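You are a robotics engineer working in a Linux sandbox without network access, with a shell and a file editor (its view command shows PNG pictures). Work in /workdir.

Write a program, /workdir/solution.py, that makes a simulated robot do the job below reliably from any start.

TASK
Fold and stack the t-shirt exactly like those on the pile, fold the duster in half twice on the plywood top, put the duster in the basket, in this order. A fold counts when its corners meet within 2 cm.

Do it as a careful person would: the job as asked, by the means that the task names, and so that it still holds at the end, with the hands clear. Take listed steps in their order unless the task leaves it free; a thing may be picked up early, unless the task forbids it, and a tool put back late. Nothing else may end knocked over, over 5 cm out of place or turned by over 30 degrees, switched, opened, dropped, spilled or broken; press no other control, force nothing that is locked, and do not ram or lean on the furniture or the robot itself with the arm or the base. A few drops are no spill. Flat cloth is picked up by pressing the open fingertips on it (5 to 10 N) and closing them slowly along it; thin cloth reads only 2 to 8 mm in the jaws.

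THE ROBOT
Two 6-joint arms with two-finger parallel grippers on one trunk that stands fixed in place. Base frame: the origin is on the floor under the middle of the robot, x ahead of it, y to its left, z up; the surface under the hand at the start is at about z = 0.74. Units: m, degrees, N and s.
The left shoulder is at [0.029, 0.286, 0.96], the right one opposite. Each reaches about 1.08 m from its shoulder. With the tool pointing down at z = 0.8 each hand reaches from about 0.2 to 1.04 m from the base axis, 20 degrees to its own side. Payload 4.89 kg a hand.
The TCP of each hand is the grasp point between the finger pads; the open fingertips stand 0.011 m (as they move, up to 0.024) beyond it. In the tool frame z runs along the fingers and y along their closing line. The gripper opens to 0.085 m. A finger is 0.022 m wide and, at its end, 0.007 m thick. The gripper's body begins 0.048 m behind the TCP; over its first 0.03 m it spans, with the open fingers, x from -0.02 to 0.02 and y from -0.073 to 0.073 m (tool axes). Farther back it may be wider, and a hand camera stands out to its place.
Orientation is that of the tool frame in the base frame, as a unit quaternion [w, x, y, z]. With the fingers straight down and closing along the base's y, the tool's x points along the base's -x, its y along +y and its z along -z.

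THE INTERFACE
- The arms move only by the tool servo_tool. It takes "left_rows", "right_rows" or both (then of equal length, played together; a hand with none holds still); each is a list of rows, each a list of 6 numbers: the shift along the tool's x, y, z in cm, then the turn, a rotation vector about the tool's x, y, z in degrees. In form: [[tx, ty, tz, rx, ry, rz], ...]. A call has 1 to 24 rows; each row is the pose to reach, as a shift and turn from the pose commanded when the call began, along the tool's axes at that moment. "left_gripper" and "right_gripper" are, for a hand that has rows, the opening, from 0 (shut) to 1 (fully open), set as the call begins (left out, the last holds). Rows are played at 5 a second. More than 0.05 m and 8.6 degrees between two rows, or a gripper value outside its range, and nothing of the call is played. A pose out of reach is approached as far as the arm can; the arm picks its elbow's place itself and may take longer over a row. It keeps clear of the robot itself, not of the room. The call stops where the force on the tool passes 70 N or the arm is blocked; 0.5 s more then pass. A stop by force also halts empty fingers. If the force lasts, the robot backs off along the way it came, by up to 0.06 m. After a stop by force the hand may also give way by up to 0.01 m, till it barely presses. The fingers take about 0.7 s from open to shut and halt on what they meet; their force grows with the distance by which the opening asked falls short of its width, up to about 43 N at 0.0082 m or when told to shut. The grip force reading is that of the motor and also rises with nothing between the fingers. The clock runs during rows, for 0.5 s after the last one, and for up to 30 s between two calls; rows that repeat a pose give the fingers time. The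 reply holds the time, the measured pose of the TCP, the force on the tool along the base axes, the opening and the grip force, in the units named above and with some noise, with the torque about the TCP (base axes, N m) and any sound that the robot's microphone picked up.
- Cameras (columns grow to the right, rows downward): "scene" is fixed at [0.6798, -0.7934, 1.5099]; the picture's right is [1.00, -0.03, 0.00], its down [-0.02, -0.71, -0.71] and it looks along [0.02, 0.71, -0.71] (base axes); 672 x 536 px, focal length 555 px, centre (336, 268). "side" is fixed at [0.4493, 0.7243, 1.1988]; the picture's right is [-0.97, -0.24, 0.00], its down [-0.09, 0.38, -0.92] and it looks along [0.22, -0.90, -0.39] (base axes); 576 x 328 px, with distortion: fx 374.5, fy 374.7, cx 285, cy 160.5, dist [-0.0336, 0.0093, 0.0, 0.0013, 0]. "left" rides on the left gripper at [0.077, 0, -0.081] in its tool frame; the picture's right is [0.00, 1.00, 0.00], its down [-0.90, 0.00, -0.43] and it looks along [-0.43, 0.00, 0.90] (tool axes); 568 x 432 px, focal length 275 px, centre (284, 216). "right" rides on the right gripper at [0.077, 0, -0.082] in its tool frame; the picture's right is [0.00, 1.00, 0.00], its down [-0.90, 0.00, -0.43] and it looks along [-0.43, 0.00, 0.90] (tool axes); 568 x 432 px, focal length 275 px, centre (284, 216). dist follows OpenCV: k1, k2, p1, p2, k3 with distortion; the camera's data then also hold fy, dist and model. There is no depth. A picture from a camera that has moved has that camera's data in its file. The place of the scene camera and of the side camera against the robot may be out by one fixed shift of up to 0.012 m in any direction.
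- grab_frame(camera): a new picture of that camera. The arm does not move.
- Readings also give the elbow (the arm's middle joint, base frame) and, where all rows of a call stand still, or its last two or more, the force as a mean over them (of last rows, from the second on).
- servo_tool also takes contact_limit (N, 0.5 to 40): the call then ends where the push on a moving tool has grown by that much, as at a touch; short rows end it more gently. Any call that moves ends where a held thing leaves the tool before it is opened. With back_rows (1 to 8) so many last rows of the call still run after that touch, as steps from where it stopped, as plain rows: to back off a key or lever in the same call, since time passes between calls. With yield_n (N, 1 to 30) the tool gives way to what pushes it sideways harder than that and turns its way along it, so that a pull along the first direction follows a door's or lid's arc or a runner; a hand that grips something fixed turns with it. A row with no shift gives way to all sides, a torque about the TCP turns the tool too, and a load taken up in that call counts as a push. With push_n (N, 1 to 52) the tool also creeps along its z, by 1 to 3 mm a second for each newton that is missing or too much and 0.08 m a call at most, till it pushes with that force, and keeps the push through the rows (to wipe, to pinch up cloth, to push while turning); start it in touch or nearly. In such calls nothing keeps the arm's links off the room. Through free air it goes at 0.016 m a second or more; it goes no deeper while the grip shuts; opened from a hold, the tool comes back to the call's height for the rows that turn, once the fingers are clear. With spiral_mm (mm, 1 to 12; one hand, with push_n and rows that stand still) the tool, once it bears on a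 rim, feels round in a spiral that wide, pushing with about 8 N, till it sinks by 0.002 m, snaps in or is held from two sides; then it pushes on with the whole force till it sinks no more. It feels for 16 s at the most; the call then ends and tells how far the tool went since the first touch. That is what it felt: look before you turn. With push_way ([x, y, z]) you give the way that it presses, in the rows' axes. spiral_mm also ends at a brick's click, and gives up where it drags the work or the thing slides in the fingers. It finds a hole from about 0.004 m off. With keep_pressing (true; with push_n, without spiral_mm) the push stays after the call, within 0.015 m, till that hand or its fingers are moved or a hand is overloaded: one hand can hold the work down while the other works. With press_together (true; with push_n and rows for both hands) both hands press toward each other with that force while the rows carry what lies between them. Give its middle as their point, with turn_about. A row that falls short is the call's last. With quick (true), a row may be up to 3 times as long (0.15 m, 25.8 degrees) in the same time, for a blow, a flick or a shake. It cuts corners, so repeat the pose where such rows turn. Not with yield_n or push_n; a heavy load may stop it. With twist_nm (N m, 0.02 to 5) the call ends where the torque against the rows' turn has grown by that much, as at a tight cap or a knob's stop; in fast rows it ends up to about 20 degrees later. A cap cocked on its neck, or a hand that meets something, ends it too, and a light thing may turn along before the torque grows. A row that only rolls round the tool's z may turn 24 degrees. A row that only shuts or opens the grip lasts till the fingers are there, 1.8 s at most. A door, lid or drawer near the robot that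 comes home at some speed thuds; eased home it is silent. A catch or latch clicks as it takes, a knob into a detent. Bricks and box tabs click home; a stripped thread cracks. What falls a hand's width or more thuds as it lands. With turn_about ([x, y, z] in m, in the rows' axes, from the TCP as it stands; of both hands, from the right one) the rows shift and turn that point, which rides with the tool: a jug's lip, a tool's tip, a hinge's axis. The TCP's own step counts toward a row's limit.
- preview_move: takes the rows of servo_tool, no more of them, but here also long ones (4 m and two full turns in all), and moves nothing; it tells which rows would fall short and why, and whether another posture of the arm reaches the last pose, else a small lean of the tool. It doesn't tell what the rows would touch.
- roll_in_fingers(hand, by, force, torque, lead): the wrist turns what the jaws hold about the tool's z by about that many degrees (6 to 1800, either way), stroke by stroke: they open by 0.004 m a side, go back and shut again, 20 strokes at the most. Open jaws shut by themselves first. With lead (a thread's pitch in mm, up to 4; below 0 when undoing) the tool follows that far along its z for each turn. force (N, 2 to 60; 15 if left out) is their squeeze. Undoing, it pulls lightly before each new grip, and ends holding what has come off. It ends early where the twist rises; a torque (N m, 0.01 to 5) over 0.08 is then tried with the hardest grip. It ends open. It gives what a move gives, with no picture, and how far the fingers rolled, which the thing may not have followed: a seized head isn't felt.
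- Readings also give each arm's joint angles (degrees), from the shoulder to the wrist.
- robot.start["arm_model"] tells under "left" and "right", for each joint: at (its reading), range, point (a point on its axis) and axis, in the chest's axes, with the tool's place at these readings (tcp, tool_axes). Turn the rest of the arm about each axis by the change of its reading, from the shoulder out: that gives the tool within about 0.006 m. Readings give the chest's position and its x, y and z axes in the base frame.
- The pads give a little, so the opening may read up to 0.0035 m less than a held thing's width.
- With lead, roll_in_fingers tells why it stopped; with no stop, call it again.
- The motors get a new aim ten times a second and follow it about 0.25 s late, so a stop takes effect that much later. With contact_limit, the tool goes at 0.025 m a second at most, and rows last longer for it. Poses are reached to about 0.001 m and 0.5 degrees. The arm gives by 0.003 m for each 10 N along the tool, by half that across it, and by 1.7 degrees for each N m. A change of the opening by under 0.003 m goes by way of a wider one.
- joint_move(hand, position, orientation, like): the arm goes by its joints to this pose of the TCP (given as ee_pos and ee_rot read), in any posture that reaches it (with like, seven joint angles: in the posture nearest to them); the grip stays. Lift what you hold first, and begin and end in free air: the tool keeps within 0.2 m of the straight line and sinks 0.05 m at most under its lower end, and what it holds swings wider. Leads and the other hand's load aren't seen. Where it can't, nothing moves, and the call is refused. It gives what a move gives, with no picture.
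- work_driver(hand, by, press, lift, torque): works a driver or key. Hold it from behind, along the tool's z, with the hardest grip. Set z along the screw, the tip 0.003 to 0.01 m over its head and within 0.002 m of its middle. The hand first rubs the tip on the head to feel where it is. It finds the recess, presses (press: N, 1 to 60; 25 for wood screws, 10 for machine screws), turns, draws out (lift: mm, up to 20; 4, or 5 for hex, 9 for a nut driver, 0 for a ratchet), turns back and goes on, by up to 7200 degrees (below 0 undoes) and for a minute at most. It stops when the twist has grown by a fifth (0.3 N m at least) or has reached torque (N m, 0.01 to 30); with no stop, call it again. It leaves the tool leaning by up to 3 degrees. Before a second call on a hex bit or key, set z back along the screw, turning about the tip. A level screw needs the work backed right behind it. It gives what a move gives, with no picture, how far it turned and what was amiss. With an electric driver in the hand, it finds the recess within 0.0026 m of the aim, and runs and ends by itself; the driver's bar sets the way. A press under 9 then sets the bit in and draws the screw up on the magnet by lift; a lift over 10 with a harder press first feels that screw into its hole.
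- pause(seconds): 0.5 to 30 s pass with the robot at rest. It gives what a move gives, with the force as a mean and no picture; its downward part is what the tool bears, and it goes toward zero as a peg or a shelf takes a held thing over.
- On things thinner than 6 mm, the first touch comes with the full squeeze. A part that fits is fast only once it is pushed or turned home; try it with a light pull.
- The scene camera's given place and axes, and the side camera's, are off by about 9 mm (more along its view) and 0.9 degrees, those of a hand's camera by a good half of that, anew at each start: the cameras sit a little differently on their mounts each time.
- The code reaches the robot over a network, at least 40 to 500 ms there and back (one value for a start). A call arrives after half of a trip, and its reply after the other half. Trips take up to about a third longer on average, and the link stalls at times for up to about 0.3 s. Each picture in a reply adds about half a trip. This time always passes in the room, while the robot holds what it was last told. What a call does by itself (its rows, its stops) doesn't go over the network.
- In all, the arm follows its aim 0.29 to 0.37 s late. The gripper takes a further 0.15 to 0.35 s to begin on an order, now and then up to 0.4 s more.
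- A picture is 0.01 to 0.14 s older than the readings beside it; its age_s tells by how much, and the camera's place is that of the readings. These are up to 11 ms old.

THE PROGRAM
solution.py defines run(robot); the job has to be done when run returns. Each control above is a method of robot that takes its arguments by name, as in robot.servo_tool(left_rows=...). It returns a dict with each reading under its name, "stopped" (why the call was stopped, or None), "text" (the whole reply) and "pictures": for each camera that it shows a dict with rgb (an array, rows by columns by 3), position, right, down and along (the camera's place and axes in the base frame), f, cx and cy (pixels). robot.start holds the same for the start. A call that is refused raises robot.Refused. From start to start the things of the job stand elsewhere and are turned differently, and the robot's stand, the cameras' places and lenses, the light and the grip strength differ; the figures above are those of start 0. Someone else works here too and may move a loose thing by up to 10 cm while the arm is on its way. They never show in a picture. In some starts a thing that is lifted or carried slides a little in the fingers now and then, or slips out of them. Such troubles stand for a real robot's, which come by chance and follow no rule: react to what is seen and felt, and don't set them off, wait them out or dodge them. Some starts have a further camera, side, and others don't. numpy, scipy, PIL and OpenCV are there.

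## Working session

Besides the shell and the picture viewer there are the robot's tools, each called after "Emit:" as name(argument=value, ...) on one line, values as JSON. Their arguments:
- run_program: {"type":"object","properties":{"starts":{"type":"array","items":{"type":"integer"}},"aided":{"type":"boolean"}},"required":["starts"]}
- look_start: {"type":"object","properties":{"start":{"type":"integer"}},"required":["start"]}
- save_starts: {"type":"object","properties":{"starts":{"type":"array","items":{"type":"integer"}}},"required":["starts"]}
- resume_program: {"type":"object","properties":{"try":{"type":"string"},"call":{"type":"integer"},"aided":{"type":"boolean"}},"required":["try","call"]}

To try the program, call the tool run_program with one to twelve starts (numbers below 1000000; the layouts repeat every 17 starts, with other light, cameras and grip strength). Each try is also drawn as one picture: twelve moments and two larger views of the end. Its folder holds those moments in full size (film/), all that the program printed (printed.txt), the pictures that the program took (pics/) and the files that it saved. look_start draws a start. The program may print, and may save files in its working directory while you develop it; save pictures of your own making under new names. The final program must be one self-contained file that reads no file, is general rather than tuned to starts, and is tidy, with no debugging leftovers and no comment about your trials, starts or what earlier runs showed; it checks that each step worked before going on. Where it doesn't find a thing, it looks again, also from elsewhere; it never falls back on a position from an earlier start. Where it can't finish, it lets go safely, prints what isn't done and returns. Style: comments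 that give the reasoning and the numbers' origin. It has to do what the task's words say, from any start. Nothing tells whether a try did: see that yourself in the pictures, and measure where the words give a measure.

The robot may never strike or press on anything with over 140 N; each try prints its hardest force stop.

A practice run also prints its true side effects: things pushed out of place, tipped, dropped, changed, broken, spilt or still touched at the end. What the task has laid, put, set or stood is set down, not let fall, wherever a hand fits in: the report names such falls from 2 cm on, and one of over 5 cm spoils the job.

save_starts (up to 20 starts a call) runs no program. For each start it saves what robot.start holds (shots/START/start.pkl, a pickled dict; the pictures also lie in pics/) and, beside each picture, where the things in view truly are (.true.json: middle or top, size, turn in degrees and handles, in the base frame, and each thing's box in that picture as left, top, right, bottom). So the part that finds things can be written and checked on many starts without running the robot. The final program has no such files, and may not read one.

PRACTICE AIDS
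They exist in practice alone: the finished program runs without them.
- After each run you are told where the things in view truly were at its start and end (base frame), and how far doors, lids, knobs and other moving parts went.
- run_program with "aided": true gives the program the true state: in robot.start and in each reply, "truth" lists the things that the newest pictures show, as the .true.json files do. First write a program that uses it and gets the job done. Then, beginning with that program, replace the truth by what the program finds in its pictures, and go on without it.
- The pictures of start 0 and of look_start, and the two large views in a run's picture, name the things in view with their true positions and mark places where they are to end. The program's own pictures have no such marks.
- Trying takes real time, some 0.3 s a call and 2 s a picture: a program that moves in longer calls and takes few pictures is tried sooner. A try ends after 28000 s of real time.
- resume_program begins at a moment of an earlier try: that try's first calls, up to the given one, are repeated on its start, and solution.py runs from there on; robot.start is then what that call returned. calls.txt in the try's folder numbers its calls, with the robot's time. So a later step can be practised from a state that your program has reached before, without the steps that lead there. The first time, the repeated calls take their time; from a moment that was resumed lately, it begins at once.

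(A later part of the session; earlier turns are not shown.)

```bash
cd /workdir; cat src/a_head.py src/b_arms.py
```

```text
"""Fold and stack the t-shirt like those on the pile, fold the duster twice, put it in the basket.

Every fold is made the same way: both hands pinch the cloth on the line where the crease is to be,
lift that line until the part to be folded hangs, and lay the cloth down again with that part
underneath. The fingers thus only ever hold creases, and the corners fall together by themselves.
The shirt lies print up and those on the pile are folded to the back, so it is never turned over.

Units are metres, degrees and newtons, in the robot's base frame. Heights are above the table.
"""
from collections import namedtuple
from contextlib import suppress
from functools import partial

import cv2
import numpy as np
from scipy.optimize import least_squares
from scipy.spatial import cKDTree
from scipy.spatial.transform import Rotation

HANDS = ("left", "right")
TABLE = 0.74    # z of the plywood top; each pinch feels for the cloth, so "about" is enough
PLYWOOD = np.array([(0.24, 1.02), (-1.1, 0.27)])    # x and y of its part within the arms' reach


class Unfinished(Exception):
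    """The job can't be taken further; the message says why."""


def unit(angle):
    return np.array([np.cos(np.radians(angle)), np.sin(np.radians(angle))])


def heading(vector):
    return np.degrees(np.arctan2(vector[1], vector[0]))


def wrap(angle, period=360):
    return (angle + period / 2) % period - period / 2


def on_plywood(points):
    return np.all((points > PLYWOOD[:, 0]) & (points < PLYWOOD[:, 1]), axis=-1)


class Frame:
    """Axes on the table: u runs from the origin in the direction of angle, v to its left."""

    def __init__(self, origin, angle):
        self.origin, self.angle = np.array(origin, float), angle
        self.u, self.v = unit(angle), unit(angle + 90)

    def point(self, u, v=0.0):
        return self.origin + u * self.u + v * self.v

    def shifted(self, u, v=0.0, turn=0.0):
        return Frame(self.point(u, v), self.angle + turn)

    def toward(self, other, share):
        return Frame(self.origin + share * (other.origin - self.origin),
                     self.angle + share * (other.angle - self.angle))

    def local(self, points):
        return (np.asarray(points) - self.origin) @ np.array([self.u, self.v]).T

    def world(self, points):
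        return self.origin + np.asarray(points) @ np.array([self.u, self.v])


# -------------------------------------------------------------------------------------------- arms
# A pose is an array of six: x, y and height of the shut fingertips, the yaw, and how far the
# fingers lean toward +x and +y. At yaw 0 the jaws close along y and the camera is on the -x side.

TIP = 0.024       # the shut fingertips stand this far beyond the TCP
WIDEST = 0.085    # the jaws' full opening
EMPTY = 0.0012    # empty jaws read up to 0.0003, one thickness of cloth 0.0015
DOWN = Rotation.from_quat([0, 1, 0, 0])


class Interrupted(Exception):
    """A step can't go on as planned: a thing has moved, or an arm met something or fell short."""


class Slipped(Interrupted):
    """The cloth has left the fingers."""


def pose(point, height, yaw=0.0, lean=(0.0, 0.0)):
    return np.array([point[0], point[1], height, yaw, lean[0], lean[1]], float)


def at_height(spot, height):
    return pose(spot, height, spot[3], spot[4:])


def leaning(lean):
    return Rotation.from_rotvec([lean[1], -lean[0], 0], degrees=True)


def tool_at(spot):
    """The TCP's position and rotation for a pose."""
    turn = leaning(spot[4:]) * Rotation.from_euler("z", spot[3], degrees=True) * DOWN
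    return spot[:3] + [0, 0, TABLE] - turn.apply([0, 0, TIP]), turn


class Arms:
    """Moves the hands through poses.

    The robot counts rows from the pose last commanded, and a loaded arm stands off that pose. So
    the commanded pose is kept here, and set to the readings only when the hand rests in free air.
    """

    def __init__(self, robot):
        self.robot, self.reply = robot, robot.start
        self.bases = {hand: np.add(robot.start["chest position"],
                                   robot.start["arm_model"][hand]["point"][0]) for hand in HANDS}
        self.at = {hand: self.measured(hand, 0.0) for hand in HANDS}
        self.holding = set()

    def opening(self, hand):
        return self.reply[hand + "_opening"]

    def force(self, hand):
        return np.array(self.reply.get(hand + "_mean force", self.reply[hand + "_ft_force"]))

    def measured(self, hand, near_yaw):
        turn = Rotation.from_quat(np.roll(self.reply[hand + "_ee_rot"], -1))
        fingers = turn.apply([0, 0, 1])
        lean = np.degrees(np.arccos(np.clip(-fingers[2], -1, 1))) * unit(heading(fingers))
        yaw = heading((leaning(lean).inv() * turn * DOWN.inv()).apply([1, 0, 0]))
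        tip = self.reply[hand + "_ee_pos"] + TIP * fingers
        return pose(tip, tip[2] - TABLE, near_yaw + wrap(yaw - near_yaw), lean)

    def span(self):
        """How far apart the two hands' fingertips are."""
        return np.linalg.norm(self.measured("left", 0)[:2] - self.measured("right", 0)[:2])

    def reaches(self, hand, spot):
        """Whether the arm gets to the pose with its elbow still a little bent.

        The lengths are those of robot.start["arm_model"]: 0.242 from the TCP to the wrist, which is
        0.134 beside the arm's plane and 0.1 from the forearm's end. Upper arm and forearm span
        0.817 when straight.
        """
        place, turn = tool_at(spot)
        fingers = turn.apply([0, 0, 1])
        wrist = place - 0.242 * fingers - self.bases[hand]
        aside = np.degrees(np.arcsin(min(1, 0.134 / np.linalg.norm(wrist[:2]))))
        plane = heading(wrist) + (aside if hand == "left" else -aside)
        link = np.cross(fingers, [*unit(plane + 90), 0])
        end = wrist - 0.1 * link / np.linalg.norm(link)
        return np.hypot(end[:2] @ unit(plane), end[2]) < 0.795

    def outward(self, hand, point):
        return unit(heading(point[:2] - self.bases[hand][:2]))

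    def within_reach(self, hand, spot):
        """The pose, with the fingers leaning outward as far as the arm needs to get there.

        If that helps, they lean only across their closing line, so that both tips land alike.
        """
        way, outward = unit(spot[3]), self.outward(hand, spot)
        way = np.sign(way @ outward) * way if abs(way @ outward) > 0.4 else outward
        for extra in range(40):
            leant = spot + np.r_[np.zeros(4), extra * way]
            if self.reaches(hand, leant):
                break
        return leant

    def call(self, paths, opening=None, **options):
        """One call of servo_tool, with a list of poses for each hand that moves."""
        for hand, path in paths.items():
            place, turn = tool_at(self.at[hand])
            options[hand + "_rows"] = [
                [*(100 * turn.inv().apply(to - place)).tolist(),
                 *(turn.inv() * to_turn).as_rotvec(degrees=True).tolist()]
                for to, to_turn in map(tool_at, path)]
            if opening is not None:
                options[hand + "_gripper"] = float(opening / WIDEST)
        self.reply = self.robot.servo_tool(**options)
        self.at.update({hand: path[-1] for hand, path in paths.items()})

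    def go(self, *stations, step=0.04, opening=None, rest=0):
        """Move through the stations, each a pose by hand; step is the way covered in one row."""
        stations = [{hand: self.within_reach(hand, spot) for hand, spot in station.items()}
                    for station in stations]
        ways = {hand: np.array([self.at[hand]] + [station[hand] for station in stations])
                for hand in stations[0]}
        legs = np.zeros(len(stations))
        for way in ways.values():    # a row may have 0.05 m and 8.6 degrees
            shifts = np.diff([tool_at(spot)[0] for spot in way], axis=0)
            legs = np.max([legs, np.linalg.norm(shifts, axis=1) / step,
                           np.linalg.norm(np.diff(way[:, 3:], axis=0), axis=1) / 7.5], axis=0)
        marks = np.r_[0, np.cumsum(legs + 1e-6)]
        shares = np.r_[0.5, np.ones(int(marks[-1])), 0.5]    # half rows start and stop it gently
        times = np.r_[np.cumsum(shares) / shares.sum(), np.ones(rest)] * marks[-1]
        for part in np.array_split(times, -(-len(times) // 24)):
            self.call({hand: np.column_stack([np.interp(part, marks, column) for column in way.T])
                       for hand, way in ways.items()}, opening)
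            self.check(ways)

    def check(self, hands):
        """Raise Interrupted unless these hands have arrived and still hold their cloth."""
        now = {hand: self.measured(hand, self.at[hand][3]) for hand in hands}
        short = any(np.linalg.norm(now[hand][:3] - self.at[hand][:3]) > 0.015 for hand in hands)
        lost = sorted(hand for hand in self.holding if self.opening(hand) < EMPTY)
        if short or self.reply["stopped"]:
            self.at.update(now)
        if lost:
            self.holding -= set(lost)
            raise Slipped(f"the cloth slipped out of the {' and '.join(lost)} hand")
        if short:
            raise Interrupted(self.reply["stopped"] or "an arm fell short of its aim")

    def pinch(self, spots, width, floor, force):
        """Press the open fingertips on the cloth and shut them along it."""
        spots = {hand: self.within_reach(hand, spot) for hand, spot in spots.items()}
        # A leaning finger, 0.022 wide, touches down earlier by its corner.
        near = {hand: at_height(spot, floor + 0.01 + 0.011 * unit(np.hypot(*spot[4:]))[1])
                for hand, spot in spots.items()}
        self.go({hand: at_height(spot, np.clip(self.at[hand][2], spot[2] + 0.02, spot[2] + 0.1))
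                 for hand, spot in near.items()}, near, opening=width, rest=2)
        for hand in spots:
            if np.linalg.norm(self.force(hand)) < 2.5:
                self.at[hand] = np.r_[self.measured(hand, 0)[:3], self.at[hand][3:]]
        touch = {hand: at_height(spot, spot[2] - 0.007) for hand, spot in near.items()}
        # The fingers take no cloth along unless they press with 5 N before they begin to shut.
        for rows in (4, 2, 2, 3):
            self.call({hand: [spot] * rows for hand, spot in touch.items()}, push_n=force)
            if all(self.force(hand)[2] > 0.72 * force for hand in spots):
                break
        self.slide_fingers(touch, (width / 2, 0.0), force)
        self.holding |= set(spots)

    def undo_pinch(self, hands, width, force):
        """Open the fingers while they press, which draws the pleat between them flat again. Their
        tips draw back as they part, so it takes small steps to keep them on the cloth."""
        self.holding -= set(hands)
        self.slide_fingers({hand: self.at[hand] for hand in hands},
                           width * np.array([0.35, 0.6, 0.8, 1]), force)
        self.go({hand: at_height(self.at[hand], 0.025) for hand in hands})

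    def slide_fingers(self, spots, openings, force):
        for opening in openings:
            self.call({hand: [spot] * 2 for hand, spot in spots.items()}, opening, push_n=force)
        # The push has moved the commanded pose along the fingers; the arm gives 0.003 m per 10 N.
        for hand, spot in spots.items():
            fingers = tool_at(spot)[1].apply([0, 0, 1])
            depth = (self.measured(hand, 0)[:3] - spot[:3] - 0.0003 * self.force(hand)) @ fingers
            self.at[hand] = spot + np.r_[depth * fingers, 0, 0, 0]

    def let_go(self, width, hands=HANDS, rise=0.12):
        """Open just enough to free the crease, which wider jaws would push about, and rise.

        The crease then rests on the lower finger of a leaning hand, which would turn it over by
        rising straight. So the first 0.025 slant back, by about twice the lean.
        """
        self.holding -= set(hands)
        spots, first = {hand: self.at[hand] for hand in hands}, min(rise, 0.025)
        self.go(spots, opening=width, rest=1)
        spots = {hand: spot + first * np.r_[-spot[4:] / 25, 1, 0, 0, 0]
                 for hand, spot in spots.items()}
        self.go(spots, {hand: at_height(spot, spot[2] + rise - first)
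                        for hand, spot in spots.items()}, step=0.035)
```

```bash
cd /workdir; cat src/f_job.py
```

```text
# --------------------------------------------------------------------------------------- the steps

class Hold:
    """How the two hands hold a crease that runs along v of a frame; the jaws close along u.

    They pinch at half to either side of v = middle and then draw apart by spread each, so that the
    crease doesn't sag. With vee each leans toward the other, which keeps the wrists apart. The
    turns are their yaws against u: at (-90, 90) both cameras are on the outside.
    """

    def __init__(self, half, spread=0.0, vee=(0, 0), turns=(-90, 90), middle=0.0):
        self.half, self.spread, self.middle = half, spread, middle
        self.vee, self.turns = vee, turns

    def at(self, frame, u=0.0, height=0.0, tilt=0.0):
        """Both hands' poses. With tilt the fingers lean toward +u."""
        half = self.half + self.spread * (height > 0)
        return {hand: pose(frame.point(u, self.middle + side * half), height, frame.angle + turn,
                           tilt * frame.u - side * inward * frame.v)
                for hand, side, inward, turn in zip(HANDS, (1, -1), self.vee, self.turns)}


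# How to pinch: the jaws' first opening, and the least and the most that they then read. A layer is
# doubled in the jaws and reads about 0.0033 (shirt) or 0.0028 (duster). Too little is a miss, or
# the top layer alone where both are needed. Too much is a wad, which squeezes out when lifted.
Grip = namedtuple("Grip", "width least most force", defaults=[7])
SHIRT_LAYER = Grip(0.04, 0.0015, 0.0065)
SHIRT_ANY = Grip(0.04, 0.0015, 0.012)
SHIRT_AND_FLAP = Grip(0.065, 0.0055, 0.014)
DUSTER_LAYER = Grip(0.051, 0.0017, 0.0065)
# The left hand needs both layers. The right one is on the crease, where either holds the other.
DUSTER_HALVES = Grip(0.05, (0.0038, 0.0018), 0.0088)
DUSTER_CREASE = Grip(0.04, 0.0018, 0.014, force=5)

TILT = 25    # fingers that point along the laid cloth leave its crease lying, not standing
# The strip is held this far from its middle. That takes a side flap along, near enough to its
# centre of weight for it to hang straight, and leaves room for both wrists.
STRIP_GRIP = 0.072
# Where the duster is folded: clear of the pile, and askew so that the arms reach both creases.
HALF_PLACE = Frame((0.596, -0.301), 60)
PACKET_PLACE = HALF_PLACE.shifted(0, turn=-90)
# As the duster's second fold is laid, its upper half drifts about 0.012 toward the open edges.
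# Hands that travel this far across for each metre along draw the lower half the same way.
SLANT = 0.15
CORNER_GAP = 0.02    # what the task allows


class Job:
    def __init__(self, robot):
        self.arms = Arms(robot)
        self.eye = Eye(robot, self.arms)
        self.taken_from = None    # the poses in which the cloth was last pinched
        self.pile = self.basket = self.packet = None

    def carry(self, hold, *stations, **pace):
        """Take both hands through the stations, each given as to Hold.at."""
        self.arms.go(*(hold.at(*station) for station in stations), **pace)

    def loose_hands(self, grip):
        return [hand for hand, least in zip(HANDS, np.broadcast_to(grip.least, 2))
                if not least < self.arms.opening(hand) < grip.most]

    def pick_up(self, seen, hold, place, lift, grip, floor=0.0):
        """Pinch the cloth at one station and take it through those of the lift."""
        arms, spots = self.arms, hold.at(*place)
        arms.go(*({hand: at_height(spot, height) for hand, spot in spots.items()}
                  for height in (0.17, 0.09)), opening=WIDEST, rest=2)
        if not seen.confirmed and self.eye.has_moved(seen):
            raise Interrupted("the cloth has been moved")
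        self.taken_from, loose = spots, HANDS
        for _ in range(3):
            arms.pinch({hand: spots[hand] for hand in loose}, grip.width, floor, grip.force)
            loose = self.loose_hands(grip)
            if not loose:
                # Pressed tips slide by a millimetre or two. Made up for afterwards, that would
                # stretch the duster with 4 N, and the inner layers would creep out of the jaws.
                hold.half, pressed = arms.span() / 2, dict(arms.at)
                # A layer that is barely caught drops out when it leaves the table. The first
                # station is low enough to go back from, so the jaws are read again there.
                with suppress(Slipped):
                    self.carry(hold, lift[0], step=0.025, rest=2)
                loose = self.loose_hands(grip)
                if not loose:
                    return self.carry(hold, *lift[1:], step=0.035)
                arms.holding -= set(loose)
                arms.go(pressed, step=0.015, rest=1)
            arms.undo_pinch(loose, grip.width, grip.force)
        raise Interrupted("the fingers get no hold of the cloth")

    def put_back(self):
        """Lay what the hands still hold where it was taken from, and leave them open and high."""
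        arms = self.arms
        heights = [arms.at[hand][2] for hand in HANDS]
        if arms.holding and min(heights) > 0.02:
            arms.holding.clear()
            arms.go(*({hand: at_height(spot, level) for hand, spot in self.taken_from.items()}
                      for level in (max(heights), 0.018)), step=0.03)
        arms.let_go(0.04, rise=max(0.0, 0.15 - min(arms.at[hand][2] for hand in HANDS)))

    def step(self, name, seen, find, act, find_result):
        """Act on the thing seen and give the result found. While that isn't there and the thing is
        found as it was before, try again."""
        for _ in range(4):
            if seen is None:
                break
            try:
                act(seen)
                result = find_result()
                if result:
                    return result
                print(f"{name}: it doesn't lie as it should")
            except Interrupted as trouble:
                print(f"{name}: {trouble}")
                self.put_back()
            before, seen = seen, find()
            if seen:
                seen.confirmed = seen.offset(before) < 0.005
        raise Unfinished(f"couldn't {name}")

    # ----- the shirt

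    def find_pile(self, height=PILE_TOP / 2, slack=0.025):    # it is widest half way up
        return self.eye.find(FOLDED_SHIRT, self.eye.orange, height, range(-45, 46, 3), OVER_PILE,
                             slack)

    def find_shirt(self, shape, angles):
        return self.eye.find(shape, self.eye.orange, 0.003, angles, OVER_TABLE, slack=0.02,
                             beside=self.pile)

    def fold_and_stack_shirt(self):
        self.eye.calibrate()
        self.pile = self.find_pile()
        if not self.pile:
            raise Unfinished("the pile isn't to be seen")
        find_flat = partial(self.find_shirt, FLAT_SHIRT, range(-180, 180, 5))
        shirt = find_flat()
        if not shirt:
            raise Unfinished("no flat t-shirt is to be seen")
        # The shirt lies across in front of the robot; its collar points left or right.
        collar_left = shirt.frame.u[1] > 0
        angles = np.arange(-45, 46, 3) + (90 if collar_left else -90)
        near_folded = (FOLDED_SIDE, OPEN_SIDE) if collar_left else (OPEN_SIDE, FOLDED_SIDE)
        find_half = partial(self.find_shirt, shirt_shape(*near_folded), angles)
        find_strip = partial(self.find_shirt, STRIP, angles)
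        shirt = self.step("fold the shirt's near side", shirt, find_flat, self.fold_near_side,
                          find_half)
        self.step("fold the shirt's far side", shirt, find_half, self.fold_far_side, find_strip)
        self.pile = self.find_pile() or self.pile
        shirt = find_strip()
        if shirt and self.beyond_left_hand(shirt) > 0.03:
            shirt = self.step("draw the shirt within reach", shirt, find_strip, self.draw_nearer,
                              find_strip)
        self.pile = self.step("stack the shirt", shirt, find_strip, self.stack, self.find_stack)

    @staticmethod
    def across(shirt):
        """The shirt's frame, turned so that u runs across it away from the robot."""
        return shirt.frame.shifted(0, turn=-90 * np.sign(shirt.frame.u[1]))

    def fold_side(self, shirt, crease, lift, lay):
        # 0.31 to either side is 0.025 inside the hem and the shoulder. The cameras are inside.
        # The knit is stretchy: a spread of 0.01 tautens it with 2 N.
        hold = Hold(0.31, 0.01, turns=(90, -90))
        self.pick_up(shirt, hold, (crease,), lift, SHIRT_LAYER)
        self.carry(hold, *lay, step=0.03)
        self.arms.let_go(0.03)

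    def fold_near_side(self, shirt):
        """The side with its sleeve is 0.25 long and must hang clear before it is laid under. The
        same move brings the shirt toward the robot, so that the left hand reaches the far crease,
        and close up to the pile. With the collar to the left it is turned a little toward the
        way that it will lie on the pile."""
        start = self.across(shirt)
        turn = np.clip((-5 if shirt.frame.u[1] > 0 else -2) - start.angle, -10, 10)
        middle = (0.465, self.pile.outline[:, 1].min() - 0.37)
        start, end = start.shifted(-SIDE), Frame(middle, start.angle + turn).shifted(-SIDE)
        self.fold_side(shirt, start,
                       [(start, 0.005, 0.04), (start.toward(end, 0.3), 0.1, 0.2),
                        (start.toward(end, 0.7), 0.23, 0.31), (end, 0.3, 0.27)],
                       [(end, 0.145, 0.125, TILT / 2), (end, 0.015, 0.012, TILT)])

    def fold_far_side(self, shirt):
        """The crease goes round the first one on an arc, so the folded side stays where it is."""
        crease = self.across(shirt).shifted(SIDE)
        self.fold_side(shirt, crease,
                       [(crease, -0.008, 0.04), (crease, -0.06, 0.13), (crease, -0.15, 0.21),
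                        (crease, -0.25, 0.245)],
                       [(crease, -0.12, 0.105, -TILT / 2), (crease, -0.012, 0.014, -TILT)])

    def beyond_left_hand(self, shirt):
        """How far the left hand's place on the last crease is past the 0.89 it reaches upright."""
        place = shirt.frame.point(0, STRIP_GRIP)
        return np.linalg.norm(place - self.arms.bases["left"][:2]) - 0.89

    @staticmethod
    def strip_hold(shirt, half):
        """With the collar to the left, the right wrist can't turn its camera to the outside. That
        hand then leans to make room for it."""
        if shirt.frame.u[1] > 0:
            return Hold(half, 0.002, vee=(2, 18), turns=(-90, -90))
        return Hold(half, 0.002, vee=(5, 5))

    def draw_nearer(self, shirt):
        """Draw the strip along by its left end, high enough for that end to come onto the pile."""
        way = np.sign(shirt.frame.u[1])
        end = shirt.frame.shifted(way * 0.3)
        pull = way * (self.beyond_left_hand(shirt) / 0.85 + 0.01)    # 0.85 of it is toward the arm
        self.pick_up(shirt, self.strip_hold(shirt, 0.105), (end,),
                     [(end, 0.15 * pull, 0.04), (end, 0.6 * pull, 0.07),
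                      (end, pull, PILE_TOP + 0.015)], SHIRT_ANY)
        self.arms.let_go(0.04)

    def stack(self, shirt):
        """Lift the strip by its middle till both halves hang (0.365), and lay it on the pile from
        the collar's end to the crease's. The last 0.03 of the cloth is in the jaws.

        The halves hang a little apart. Drawing them 0.04 over the pile takes up that slack, but
        leaves the lower one 0.018 short; a pinch 0.009 toward the collar gives it that back.
        """
        strip, pile = shirt.frame.shifted(0.009), self.pile.frame
        hold, way = self.strip_hold(shirt, STRIP_GRIP), np.sign(strip.u[1])
        self.pick_up(shirt, hold, (strip,),
                     [(strip, 0, 0.03), (strip, way * 0.04, 0.2), (strip, way * 0.11, 0.41)],
                     SHIRT_AND_FLAP)
        halfway = Frame(pile.point(0.33, -0.19), (strip.angle + pile.angle) / 2)
        self.carry(hold, (halfway, 0, 0.43), (pile, 0.435, 0.42), step=0.035)
        self.carry(hold, (pile, 0.42, PILE_TOP + 0.33), (pile, 0.147, PILE_TOP + 0.085, 8),
                   (pile, 0.036, PILE_TOP + 0.022, 15), step=0.03)
        self.arms.let_go(0.035)

    def find_stack(self):
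        """The pile, if the shirt on it hasn't changed its outline."""
        stack = self.find_pile(PILE_TOP + 0.015, slack=0.035)
        return stack if stack and stack.offset(self.pile) < 0.035 else None

    # ----- the duster
    # Once it is folded, the u of its frame points away from the last crease. Folded twice it is a
    # packet, with both halves of the first crease along its side toward -v.

    def fold_duster(self):
        find_flat = partial(self.eye.find_duster, 0, OVER_BASKET, 0.016)    # its edges are wavy
        flat = find_flat()
        if not flat:
            raise Unfinished("no flat duster is to be seen")
        length, width = flat.size
        find_half = partial(self.find_fold, HALF_PLACE, (length / 2, width))
        half = self.step("fold the duster once", flat, find_flat, self.fold_once, find_half)
        self.packet = self.step("fold the duster again", half, find_half, self.fold_again,
                                partial(self.find_packet, (width / 2, length / 2)))

    def find_fold(self, place, size, lay_again=None, yaw=HALF_PLACE.angle):
        """The duster, folded to that size and lying about at that place, if its corners meet.

        Layers that hang from their crease fall into line by themselves, so a packet that has landed
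        badly is laid again.
        """
        viewpoints = [(place.origin, 0.3, yaw), (place.origin, 0.45, yaw), (place.origin, 0.55, 0)]
        find = partial(self.eye.find_duster, place.angle, viewpoints, 0.05, size)
        duster = find()
        for _ in range(2):
            if lay_again and duster and duster.corner_gap() > CORNER_GAP:
                try:
                    lay_again(duster)
                except Interrupted as trouble:
                    print(f"tidy the duster: {trouble}")
                    self.put_back()
                duster = find()
        return duster if duster and duster.corner_gap() <= CORNER_GAP else None

    def find_packet(self, size):
        return self.find_fold(PACKET_PLACE, size, self.lay_packet_again)

    @staticmethod
    def middle_line(duster, turn=0):
        """The frame of the line that halves the duster, and half that line's length. The edges are
        wavy, so the line's ends are taken from the rim."""
        frame = duster.frame.shifted(0, turn=turn)
        rim = frame.local(duster.edges)
        ends = rim[np.abs(rim[:, 0]) < 0.012, 1]
        return frame.shifted(0, (ends.max() + ends.min()) / 2), np.ptp(ends) / 2

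    @staticmethod
    def narrow_hold(half, vee, inset):
        """Hold the second crease 0.026 from the open edges, which are staggered by 0.01, and by the
        inset from the first crease. The hands are then only 0.08 apart and need a vee of 14 in
        all; much more, and a pinch with the fingers' corners leaves the lower layer behind."""
        return Hold(half - (inset + 0.026) / 2, -0.0005, vee, middle=(inset - 0.026) / 2)

    def draw_down(self, hold, crease, slant, first, *others):
        """Take the hands through stations toward the crease, slanting in from its +v side."""
        def station(u, height, tilt):
            return crease.shifted(0, slant * u), u, height, tilt

        self.carry(hold, station(*first), step=0.03, rest=5)    # a second to stop swinging
        self.carry(hold, *(station(*other) for other in others), step=0.02)

    def lay(self, hold, place, hanging, slant=0.0):
        """Lay down what hangs, with its middle at that place and its crease toward -u.

        A folded edge is stiff, and kinks if it is stood on its end. So the hands go on an arc that
        starts flat. In all they travel 1.7 times what they sink, which draws every layer taut from
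        the crease, and so their corners together.
        """
        arc = [(1.65, 0.95, TILT / 2), (0.8, 0.68, TILT), (0.3, 0.33, TILT)]
        self.draw_down(hold, place.shifted(-hanging / 2), slant,
                       (1.75 * hanging, hanging + 0.015, TILT / 2),
                       *((u * hanging, height * hanging, tilt) for u, height, tilt in arc),
                       (0, 0.013, TILT))
        self.arms.let_go(0.028)

    def fold_once(self, duster):
        """Lift the duster out by its middle line and lay it on the plywood, one half under."""
        line, half = self.middle_line(duster)
        hold, hanging = Hold(half - 0.025, turns=(-90, -90)), duster.size[0] / 2
        clear = hanging + RIM + 0.05
        self.pick_up(duster, hold, (line,), [(line, 0, 0.04), (line, -0.03, clear)], DUSTER_LAYER,
                     floor=BASKET_FLOOR)
        self.carry(hold, (line.toward(HALF_PLACE.shifted(hanging), 0.8), 0, clear), step=0.035)
        self.lay(hold, HALF_PLACE, hanging)

    def fold_again(self, duster):
        """The right hand pinches on the first crease: beside it, it would dent that crease."""
        line, half = self.middle_line(duster, turn=-90)
        hold, hanging = self.narrow_hold(half, vee=(6, 8), inset=0.008), duster.size[1] / 2
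        self.pick_up(duster, hold, (line,), [(line, 0.005, 0.04), (line, 0.04, 0.83 * hanging)],
                     DUSTER_HALVES, floor=0.002)
        self.lay(hold, PACKET_PLACE, hanging, SLANT)

    def take_packet(self, duster, floor=0.0):
        """One finger comes down beside the crease and the other above the cloth. The hand leans
        so that the first is the lower: it gets under the crease, and that rides up it into the
        jaws with all its layers. A pinch from on top would take the upper layers alone."""
        hold = self.narrow_hold(duster.size[1] / 2, vee=(8, 10), inset=0.02)
        rim = duster.frame.local(duster.edges)
        left, right = (duster.frame.point(rim[np.abs(rim[:, 1] - v) < 0.012, 0].min(), v)
                       for v in (hold.half, -hold.half))
        crease = Frame((left + right) / 2, heading(left - right) - 90)
        beside = DUSTER_CREASE.width / 2 - 0.007    # the lower finger lands 0.007 off the crease
        self.pick_up(duster, hold, (crease, beside, 0, 15),
                     [(crease, 0.025, 0.05, 10), (crease, 0.09, duster.size[0])], DUSTER_CREASE,
                     floor + 0.002)
        return hold, crease

    def lay_packet_again(self, duster):
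        hold, _ = self.take_packet(duster)
        self.lay(hold, PACKET_PLACE, duster.size[0], SLANT)

    def put_duster_away(self):
        self.step("put the duster in the basket", self.packet,
                  partial(self.find_packet, self.packet.size), self.carry_to_basket,
                  self.find_in_basket)

    def carry_to_basket(self, duster):
        # Its far sides may be against the wall, which is as pale: half its outline must do.
        self.basket = self.eye.find(BASKET, self.eye.pale, RIM, range(-45, 46, 3), OVER_BASKET,
                                    slack=0.015, share=0.45)
        if not self.basket:
            raise Unfinished("the basket isn't to be seen")
        hanging, clear = duster.size[0], duster.size[0] + RIM + 0.05
        hold, crease = self.take_packet(duster)
        self.carry(hold, (crease, 0.12, clear), (self.basket.frame, 0.03, clear, 15), step=0.035,
                   rest=2)
        if self.eye.has_gone(self.basket):
            self.carry(hold, (crease, 0.15, clear), step=0.035)
            self.lay(hold, PACKET_PLACE, hanging, SLANT)
            raise Interrupted("the basket has been moved")
        self.lay_in_basket(hold, hanging)

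    def lay_in_basket(self, hold, hanging):
        """As on the plywood, but with the smaller tilt and the run that there is room for. That is
        two thirds as long, so it slants more for the same way across. It ends a little past the
        middle, so that the leaning hands stay clear of the near rim."""
        self.draw_down(hold, self.basket.frame.shifted(0.005 - hanging / 2), 1.5 * SLANT,
                       (0.172, hanging + 0.02, 20), (0.168, 0.98 * hanging, 20),
                       (0.088, 0.75 * hanging, 20), (0.033, 0.36 * hanging, 20), (0, 0.018, 15))
        self.arms.let_go(0.028, rise=0.15)

    def lay_in_basket_again(self, duster):
        hold, _ = self.take_packet(duster, BASKET_FLOOR)
        self.lay_in_basket(hold, duster.size[0])

    def find_in_basket(self):
        duster = self.find_fold(self.basket.frame, self.packet.size, self.lay_in_basket_again, 180)
        return duster if duster and self.basket.covers(duster.edges, -0.01).all() else None


def run(robot):
    job = Job(robot)
    tasks = [("fold and stack the t-shirt", job.fold_and_stack_shirt),
             ("fold the duster twice", job.fold_duster),
             ("put the duster in the basket", job.put_duster_away)]
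    try:
        while tasks:
            tasks[0][1]()
            print("Done:", tasks.pop(0)[0])
    except (Unfinished, Interrupted, robot.Refused) as reason:
        print(f"Stopped: {reason}. Not done:", "; ".join(name for name, _ in tasks))
        with suppress(Interrupted, robot.Refused):
            job.put_back()
```

```bash
cd /workdir; cat src/c_view.py src/d_find.py src/e_eye.py
```

```text
# ---------------------------------------------------------------------------------------- pictures

RED, GREEN, BLUE = range(3)


class View:
    """A hand camera's picture, with the error of the camera's mount taken out.

    The mount's error is a shift (m) and a turn (radians) along the camera's own axes.
    """

    def __init__(self, picture, mount=np.zeros(6)):
        self.picture = picture
        self.rgb = cv2.GaussianBlur(np.asarray(picture["rgb"], np.float32), (0, 0), 0.7)
        # In glare the red of shirt and plywood runs into the top of the scale. Their green and
        # blue then tell what it would be: the rule is fitted to well-lit pictures of both.
        red, green, blue = np.moveaxis(self.rgb, -1, 0)
        guess = 0.78 * green * (green / (blue + 1)) ** 1.85
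        self.rgb[..., RED] = np.where(red > 248, np.maximum(red, guess), red)
        axes = np.array([picture["right"], picture["down"], picture["along"]])
        self.place = np.array(picture["position"]) + mount[:3] @ axes
        self.axes = Rotation.from_rotvec(mount[3:]).as_matrix() @ axes
        self.focal = picture["f"]
        self.centre = np.array([picture["cx"], picture["cy"]]) - 0.5    # to pixel indices

    def pixels(self, points, height):
        points = np.asarray(points, float)
        rays = (points - self.place[:2]) @ self.axes[:, :2].T
        rays += (TABLE + height - self.place[2]) * self.axes[:, 2]
        return self.centre + self.focal * rays[..., :2] / np.maximum(rays[..., 2:], 1e-3)

    def ground(self, pixels, height):
        slopes = (np.asarray(pixels, float) - self.centre) / self.focal
        rays = slopes @ self.axes[:2] + self.axes[2]
        drop = np.minimum(rays[..., 2:], -1e-3)
        return self.place[:2] + rays[..., :2] * (TABLE + height - self.place[2]) / drop

    def shows(self, pixels):
        """Which pixels are in the picture and clear of the hand's own open fingers.

        The fingertips come up to a slope of 0.14 below the axis and leave a gap of 0.3 to either
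        side; the palm begins at 0.63. Each figure is cut by 0.06 for the mount's play.
        """
        x, y = np.moveaxis((pixels - self.centre) / self.focal, -1, 0)
        inside = np.all(np.abs(pixels - self.centre) < self.centre - 3, axis=-1)
        return inside & ((y < 0.08) | (np.abs(x) < 0.24) & (y < 0.57))

    def tint(self, channel, against):
        """How far one colour channel outweighs another, from -1 to 1, whatever the brightness."""
        one, other = self.rgb[..., channel], self.rgb[..., against]
        return (one - other) / (one + other + 8)

    def on_table(self, image, points, height):
        """The image's values at these points, and which of the points the view shows."""
        pixels = self.pixels(points, height)
        return sample(image.astype(np.float32), pixels), self.shows(pixels)


def sample(image, pixels):
    columns, rows = np.moveaxis(np.atleast_2d(pixels).astype(np.float32), -1, 0)
    return cv2.remap(image, np.atleast_2d(columns), np.atleast_2d(rows), cv2.INTER_LINEAR,
                     borderMode=cv2.BORDER_REPLICATE).reshape(pixels.shape[:-1] + image.shape[2:])


def grid(xs, ys, step):
    return np.stack(np.meshgrid(np.arange(*xs, step), np.arange(*ys, step), indexing="ij"), -1)


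def find_mount(pictures, area):
    """The mount's error that makes pictures of one flat area, taken from several poses, agree.

    The cameras sit some 5 mm and 0.5 degrees off. A crease that is 5 mm off parts the corners by
    10 mm, half of what is allowed, so the error is worth measuring.
    """
    points = grid(*area, 0.003)
    mount = np.zeros(6)
    play = np.r_[[0.005] * 3, [np.radians(0.5)] * 3]
    for blur in (0.009, 0.003):    # first wide enough to bridge the error, then sharp
        views = [View(picture, mount) for picture in pictures]
        details = []
        for view in views:
            sigma = blur * view.focal / (view.place[2] - TABLE)
            layers = np.dstack([np.log(view.rgb[..., GREEN] + 8), 4 * view.tint(RED, GREEN)])
            details.append(cv2.GaussianBlur(layers, (0, 0), sigma)
                           - cv2.GaussianBlur(layers, (0, 0), 2 * sigma))
        margin = np.ones((int(3 * blur / 0.003) * 2 + 1,) * 2, np.uint8)
        seen = np.array([cv2.erode(view.shows(view.pixels(points, 0.002)).astype(np.uint8), margin)
                         for view in views], bool)
        strength = np.max([np.abs(sample(detail, view.pixels(points, 0.002))).sum(-1) * mask
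                           for view, detail, mask in zip(views, details, seen)], axis=0)
        strength[seen.sum(0) < 2] = 0
        chosen = np.argsort(strength, axis=None)[-6000:]    # the edges, the print and the knots
        spots, weights = points.reshape(-1, 2)[chosen], seen.reshape(len(views), -1, 1)[:, chosen]

        def disagreement(trial):
            values = np.array([sample(detail, View(picture, trial * play).pixels(spots, 0.002))
                               for picture, detail in zip(pictures, details)])
            mean = (values * weights).sum(0) / np.maximum(weights.sum(0), 1)
            return np.r_[((values - mean) * weights).ravel() / 0.01, trial]

        def slopes(trial):    # remap rounds to 1/32 pixel, so the differences need long steps
            return np.array([(disagreement(trial + step) - disagreement(trial - step)) / 0.2
                             for step in 0.1 * np.eye(6)]).T

        mount = play * least_squares(disagreement, mount / play, slopes, loss="soft_l1",
                                     max_nfev=12, xtol=1e-3).x
    return mount


# ------------------------------------------------------------------------------------------ shapes
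# All measured in the pictures. A shirt's frame has u from the hem toward the collar, and its
# origin in the middle of the crease that halves it.

PILE_SIDE = 0.143    # the shirts on the pile are twice this wide
SIDE = 0.131         # the side creases, which open out by 0.015 toward the ends when it hangs
CREASE = 0.335       # from the hem; this brings the hem's corners under the ends of the shoulders
PILE_TOP = 0.04      # two folded shirts
RIM = 0.055          # the basket's height
BASKET_FLOOR = 0.004
NECK = [(0.688, 0.09), (0.70, 0.08), (0.686, 0.04), (0.681, 0.0)]
OPEN_SIDE = [(0, 0.248), (0.415, 0.249), (0.399, 0.297), (0.532, 0.381), (0.645, 0.211)] + NECK
FOLDED_SIDE = [(0, SIDE), (0.673, SIDE)] + NECK
PILED_SIDE = [(CREASE, PILE_SIDE), (0.669, PILE_SIDE)] + NECK


def shirt_shape(left, right):
    return np.vstack([left, np.multiply(right, [1, -1])[-2::-1]]) - [CREASE, 0]


def rectangle(length, width):
    return np.array([(-1, -1), (1, -1), (1, 1), (-1, 1)]) * [length / 2, width / 2]


FLAT_SHIRT = shirt_shape(OPEN_SIDE, OPEN_SIDE)
STRIP = shirt_shape(FOLDED_SIDE, FOLDED_SIDE)
FOLDED_SHIRT = shirt_shape(PILED_SIDE, PILED_SIDE)
BASKET = rectangle(0.29, 0.33)


def rims_of(view, mask, height):
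    """The rims of the mask's patches, largest first, as points on the plane at that height.

    Each comes with whether the view shows all of it. Patches under 400 pixels are noise.
    """
    fine = cv2.resize(mask.astype(np.float32), None, fx=2, fy=2).round().astype(np.uint8)
    rims = cv2.findContours(fine, cv2.RETR_EXTERNAL, cv2.CHAIN_APPROX_NONE)[0]
    rims = [rim[::2, 0] / 2 - 0.25 for rim in sorted(rims, key=cv2.contourArea, reverse=True)
            if cv2.contourArea(rim) > 4 * 400]
    return [(view.ground(rim[view.shows(rim)], height), view.shows(rim).all()) for rim in rims]


def distance_to(polygon, points):
    """How far each point is from the polygon's rim."""
    spans = np.roll(polygon, -1, axis=0) - polygon
    offsets = points[..., None, :] - polygon
    share = np.clip((offsets * spans).sum(-1) / np.maximum((spans ** 2).sum(-1), 1e-9), 0, 1)
    return np.linalg.norm(offsets - share[..., None] * spans, axis=-1).min(-1)


def along(polygon, step=0.005):
    return np.vstack([np.linspace(start, end, int(np.linalg.norm(end - start) / step) + 1, False)
                      for start, end in zip(polygon, np.roll(polygon, -1, axis=0))])


def search(view, mask, shape, height, angles):
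    """The frame, to 1 cm, in which the mask most fills the shape and least borders on it."""
    step = 0.01
    cells = int(np.linalg.norm(shape, axis=1).max() / step) + 5
    points = grid(*np.add(PLYWOOD, [-cells * step, cells * step]), step)
    values, shown = view.on_table(mask, points, height)
    votes = (2 * values - 1) * (shown & on_plywood(points))
    best = -np.inf
    for angle in angles:
        stamp = np.zeros((2 * cells + 1,) * 2, np.float32)
        corners = Frame((0, 0), angle).world(shape)[:, ::-1] / step + cells
        cv2.fillPoly(stamp, [np.round(16 * corners).astype(np.int32)], 1, shift=4)
        stamp = 2 * stamp - cv2.dilate(stamp, np.ones((7, 7), np.uint8))
        scores = cv2.matchTemplate(votes, stamp, cv2.TM_CCORR)
        if scores.max() > best:
            best = scores.max()
            row, column = np.unravel_index(scores.argmax(), scores.shape)
            frame = Frame(points[row + cells, column + cells], angle)
    return frame


def refine(frame, shape, edges):
    """Shift and turn the frame till the shape lies on the edge points near it."""
    for band in (0.04, 0.02):
        near = edges[distance_to(shape, frame.local(edges)) < band]
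        if len(near) < 20:
            break

        def misses(trial):    # the angle is scaled to move the rim about as much as the shifts do
            return distance_to(shape, Frame(trial[:2], 100 * trial[2]).local(near))

        fit = least_squares(misses, np.r_[frame.origin, frame.angle / 100], loss="cauchy",
                            f_scale=band / 4).x
        frame = Frame(fit[:2], 100 * fit[2])
    return frame


def corner_frame(rim, angle):
    """A four-cornered cloth's frame, with u near the given angle, and its corners in that frame.

    Folded along v, a cloth that is a little skew misses by its length times the error in the one
    pair of edges and by its width times that in the other. So each pair counts by its square.
    """
    angle += wrap(cv2.minAreaRect(rim.astype(np.float32))[2] - angle, 90)
    corners = rim[np.argmax(Frame((0, 0), angle).local(rim) @ rectangle(2, 2).T, axis=0)]
    spans = rectangle(1, 1).T @ corners
    errors = wrap(np.array([heading(spans[0]), heading(spans[1]) - 90]) - angle)
    frame = Frame(corners.mean(0), angle + np.average(errors, weights=(spans ** 2).sum(1)))
    return frame, frame.local(corners)


# ----------------------------------------------------------------------------------------- looking
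# All measuring is done with the right hand's camera, whose error can be found by moving it.
# A viewpoint is the point on the table that it looks at, its distance and the hand's yaw.

PARKED = pose((0.42, 0.33), 0.33)    # the left hand waits beside the table, out of the picture
OVER_TABLE = [((0.58, -0.45), 0.6, 0), ((0.58, -0.45), 0.6, 90), ((0.5, -0.3), 0.62, -90)]
OVER_PILE = [((0.44, 0.06), 0.55, 90), ((0.5, -0.02), 0.6, 0), ((0.5, 0.0), 0.6, 180)]
OVER_BASKET = [((0.82, 0.07), 0.5, 180), ((0.78, 0.0), 0.6, 90), ((0.76, -0.02), 0.6, 0)]


class Sighting:
    """A thing as one view shows it: its frame, its shape in that frame, and its rim's points."""

    def __init__(self, view, colour, height, frame, shape, edges):
        self.view, self.colour, self.height = view, colour, height
        self.frame, self.shape, self.edges = frame, shape, edges
        self.outline, self.size = frame.world(shape), np.ptp(shape, axis=0)
        self.confirmed = False    # whether a second look has shown it in the same place

    def offset(self, other):
        return np.abs(self.outline - other.outline).max()

    def corner_gap(self):
        """How far apart the corners of a folded duster lie; u points away from its crease.

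        The rim shows whichever layer sticks out. Layers that are turned against each other widen
        its far end by the gap, and a crease that is off the middle lengthens it by half the gap.
        """
        (length, width), rim = self.size, self.frame.local(self.edges)
        crease = np.median(rim[(rim[:, 0] < 0) & (np.abs(rim[:, 1]) < 0.35 * width), 0])
        corners = rim[np.argmax(rim @ [[1, 1], [1, -1]], axis=0), 0]
        far_end = rim[rim[:, 0] > corners.min() - 0.02, 1]
        return np.hypot(2 * max(0, corners.max() - crease - length),
                        np.ptp(far_end) - width - 0.002)

    def covers(self, points, margin):
        outline = self.outline.astype(np.float32)
        depths = [cv2.pointPolygonTest(outline, point, True)
                  for point in points.reshape(-1, 2).tolist()]
        return np.reshape(depths, points.shape[:-1]) > -margin


class Eye:
    """Finds the things with the right hand's camera."""

    def __init__(self, robot, arms):
        self.robot, self.arms = robot, arms
        self.mount = self.orange_level = self.pale_level = None

    def picture(self):
        return self.robot.grab_frame(camera="right")["pictures"]["right"]

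    def picture_from(self, point, distance, yaw):
        """The camera sits 0.077 beside the fingers and 0.105 behind their tips. The middle of what
        they leave free of its picture is 10 degrees off their line. That ray is aimed at the point,
        from as nearly above as the arm reaches."""
        cos, sin = unit(10)
        tips_to_point = [0.077 - distance * sin, 0, distance * cos - 0.105]
        for extra in range(30):
            spot = pose(point, 0, yaw, extra * self.arms.outward("right", point) - 10 * unit(yaw))
            spot[:3] -= tool_at(spot)[1].apply(tips_to_point)
            if self.arms.reaches("right", spot):
                break
        self.arms.go({"left": PARKED, "right": spot}, opening=WIDEST, step=0.045, rest=2)
        return self.picture()

    def calibrate(self):
        """Measure how the camera sits on the hand and how it sees the colours."""
        point, far, _ = OVER_TABLE[0]
        area = ((0.27, 1.0), (-1.05, -0.2))    # clear of the pile and the basket, which stand up
        for _ in range(3):
            pictures = [self.picture_from(point, *stance) for stance in
                        ((far, 0), (0.33, -90), (0.42, 0), (0.33, 90), (0.56, 90), (far, 0))]
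            first, last = View(pictures[0]), View(pictures[-1])
            self.learn_colours(last, area)
            if not self.differ(first, last, self.orange, 0, grid(*area, 0.004)):
                self.mount = find_mount(pictures[1:], area)
                return
        raise Unfinished("the things on the table don't keep still")

    def learn_colours(self, view, area):
        points = grid(*area, 0.005)
        redness, shown = view.on_table(view.tint(RED, GREEN), points, 0)
        blueness, _ = view.on_table(view.tint(BLUE, RED), points, 0)
        level = 0.15    # plywood has 0.05 to 0.11, orange cloth 0.17 to 0.31
        for _ in range(3):
            wood, cloth = redness[shown & (redness < level)], redness[shown & (redness >= level)]
            if min(len(wood), len(cloth)) > 500:
                level = 0.6 * np.median(wood) + 0.4 * np.median(cloth)
        self.orange_level = level
        # The white basket is bluer than plywood by about 0.17.
        self.pale_level = np.median(blueness[shown & (redness < level)]) + 0.07

    def orange(self, view):
        return view.tint(RED, GREEN) > self.orange_level

    def pale(self, view):
        return view.tint(BLUE, RED) > self.pale_level

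    @staticmethod
    def blue(view):
        return view.tint(BLUE, RED) > 0.18    # the duster has about 0.38, white 0

    @staticmethod
    def lit(view):
        brightness = view.rgb.max(-1)    # the other hand, which may be in the way, is black
        return brightness > 0.55 * np.median(brightness)

    @staticmethod
    def is_wide(patch):
        """Whether these points of a 0.004 grid make up a band wider than 0.012."""
        return cv2.erode(patch.astype(np.uint8), np.ones((4, 4), np.uint8)).sum() > 25

    def differ(self, before, now, colour, height, points, among=True):
        """Whether the colour has come or gone."""
        was, shown_before = before.on_table(colour(before), points, height)
        has, shown_now = now.on_table(colour(now), points, height)
        clear = now.on_table(self.lit(now), points, height)[0] > 0.5
        return self.is_wide((np.abs(was - has) > 0.5) & shown_before & shown_now & clear & among)

    def glance(self):
        """The view from where the camera is, and a grid on the table under it."""
        view = View(self.picture(), self.mount)
        return view, grid(*np.add.outer(view.place[:2], [-0.3, 0.3]), 0.004)

    def has_moved(self, cloth):
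        """Whether the cloth lies elsewhere now, as far as the camera sees from where it is.

        Creases stand up to 0.012 high, and seem shifted by as much in a view that slants by 45
        degrees. What is seen at a flatter angle is left out.
        """
        now, points = self.glance()
        steep = np.linalg.norm(points - now.place[:2], axis=-1) < now.place[2] - TABLE
        return self.differ(cloth.view, now, cloth.colour, cloth.height, points,
                           steep & cloth.covers(points, 0.035))

    def has_gone(self, basket):
        """Whether plywood shows where the basket stood; what the hands carry may hide some."""
        now, points = self.glance()
        bare, shown = now.on_table(self.lit(now) & ~self.pale(now), points, basket.height)
        return self.is_wide((bare > 0.5) & shown & basket.covers(points, -0.01))

    def views(self, viewpoints):
        return (View(self.picture_from(*viewpoint), self.mount) for viewpoint in viewpoints)

    def find(self, shape, colour, height, angles, viewpoints, slack, share=0.9, beside=None):
        """The thing of that shape, or None. That share of its outline, as far as it is in view and
        not on the thing beside it, must have an edge within the slack."""
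        for view in self.views(viewpoints):
            mask = colour(view)
            edges = np.vstack([rim for rim, _ in rims_of(view, mask, height)] + [np.zeros((0, 2))])
            if beside:
                edges = edges[~beside.covers(edges, 0.02)]
            if len(edges) < 100:
                continue
            frame = refine(search(view, mask, shape, height, angles), shape, edges)
            outline = frame.world(along(shape))
            usable = view.shows(view.pixels(outline, height))
            if beside:
                usable &= ~beside.covers(outline, 0.025)
            gaps = cKDTree(edges).query(outline[usable])[0]
            if usable.mean() > 0.55 and np.mean(gaps < slack) > share:
                return Sighting(view, colour, height, frame, shape, edges)
        return None

    def find_duster(self, angle, viewpoints, slack, size=None):
        """The duster, with u near the given angle, if it lies as a rectangle of that size."""
        height = 0.007    # in the basket, or folded on the plywood
        for view in self.views(viewpoints):
            rims = [rim for rim, whole in rims_of(view, self.blue(view), height)
                    if whole and on_plywood(rim.mean(0))]
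            if rims:
                frame, corners = corner_frame(rims[0], angle)
                shape = rectangle(*(2 * np.abs(corners).mean(0) if size is None else size))
                duster = Sighting(view, self.blue, height, frame, shape, rims[0])
                if distance_to(duster.outline, duster.edges).max() < slack:
                    return duster
        return None
```

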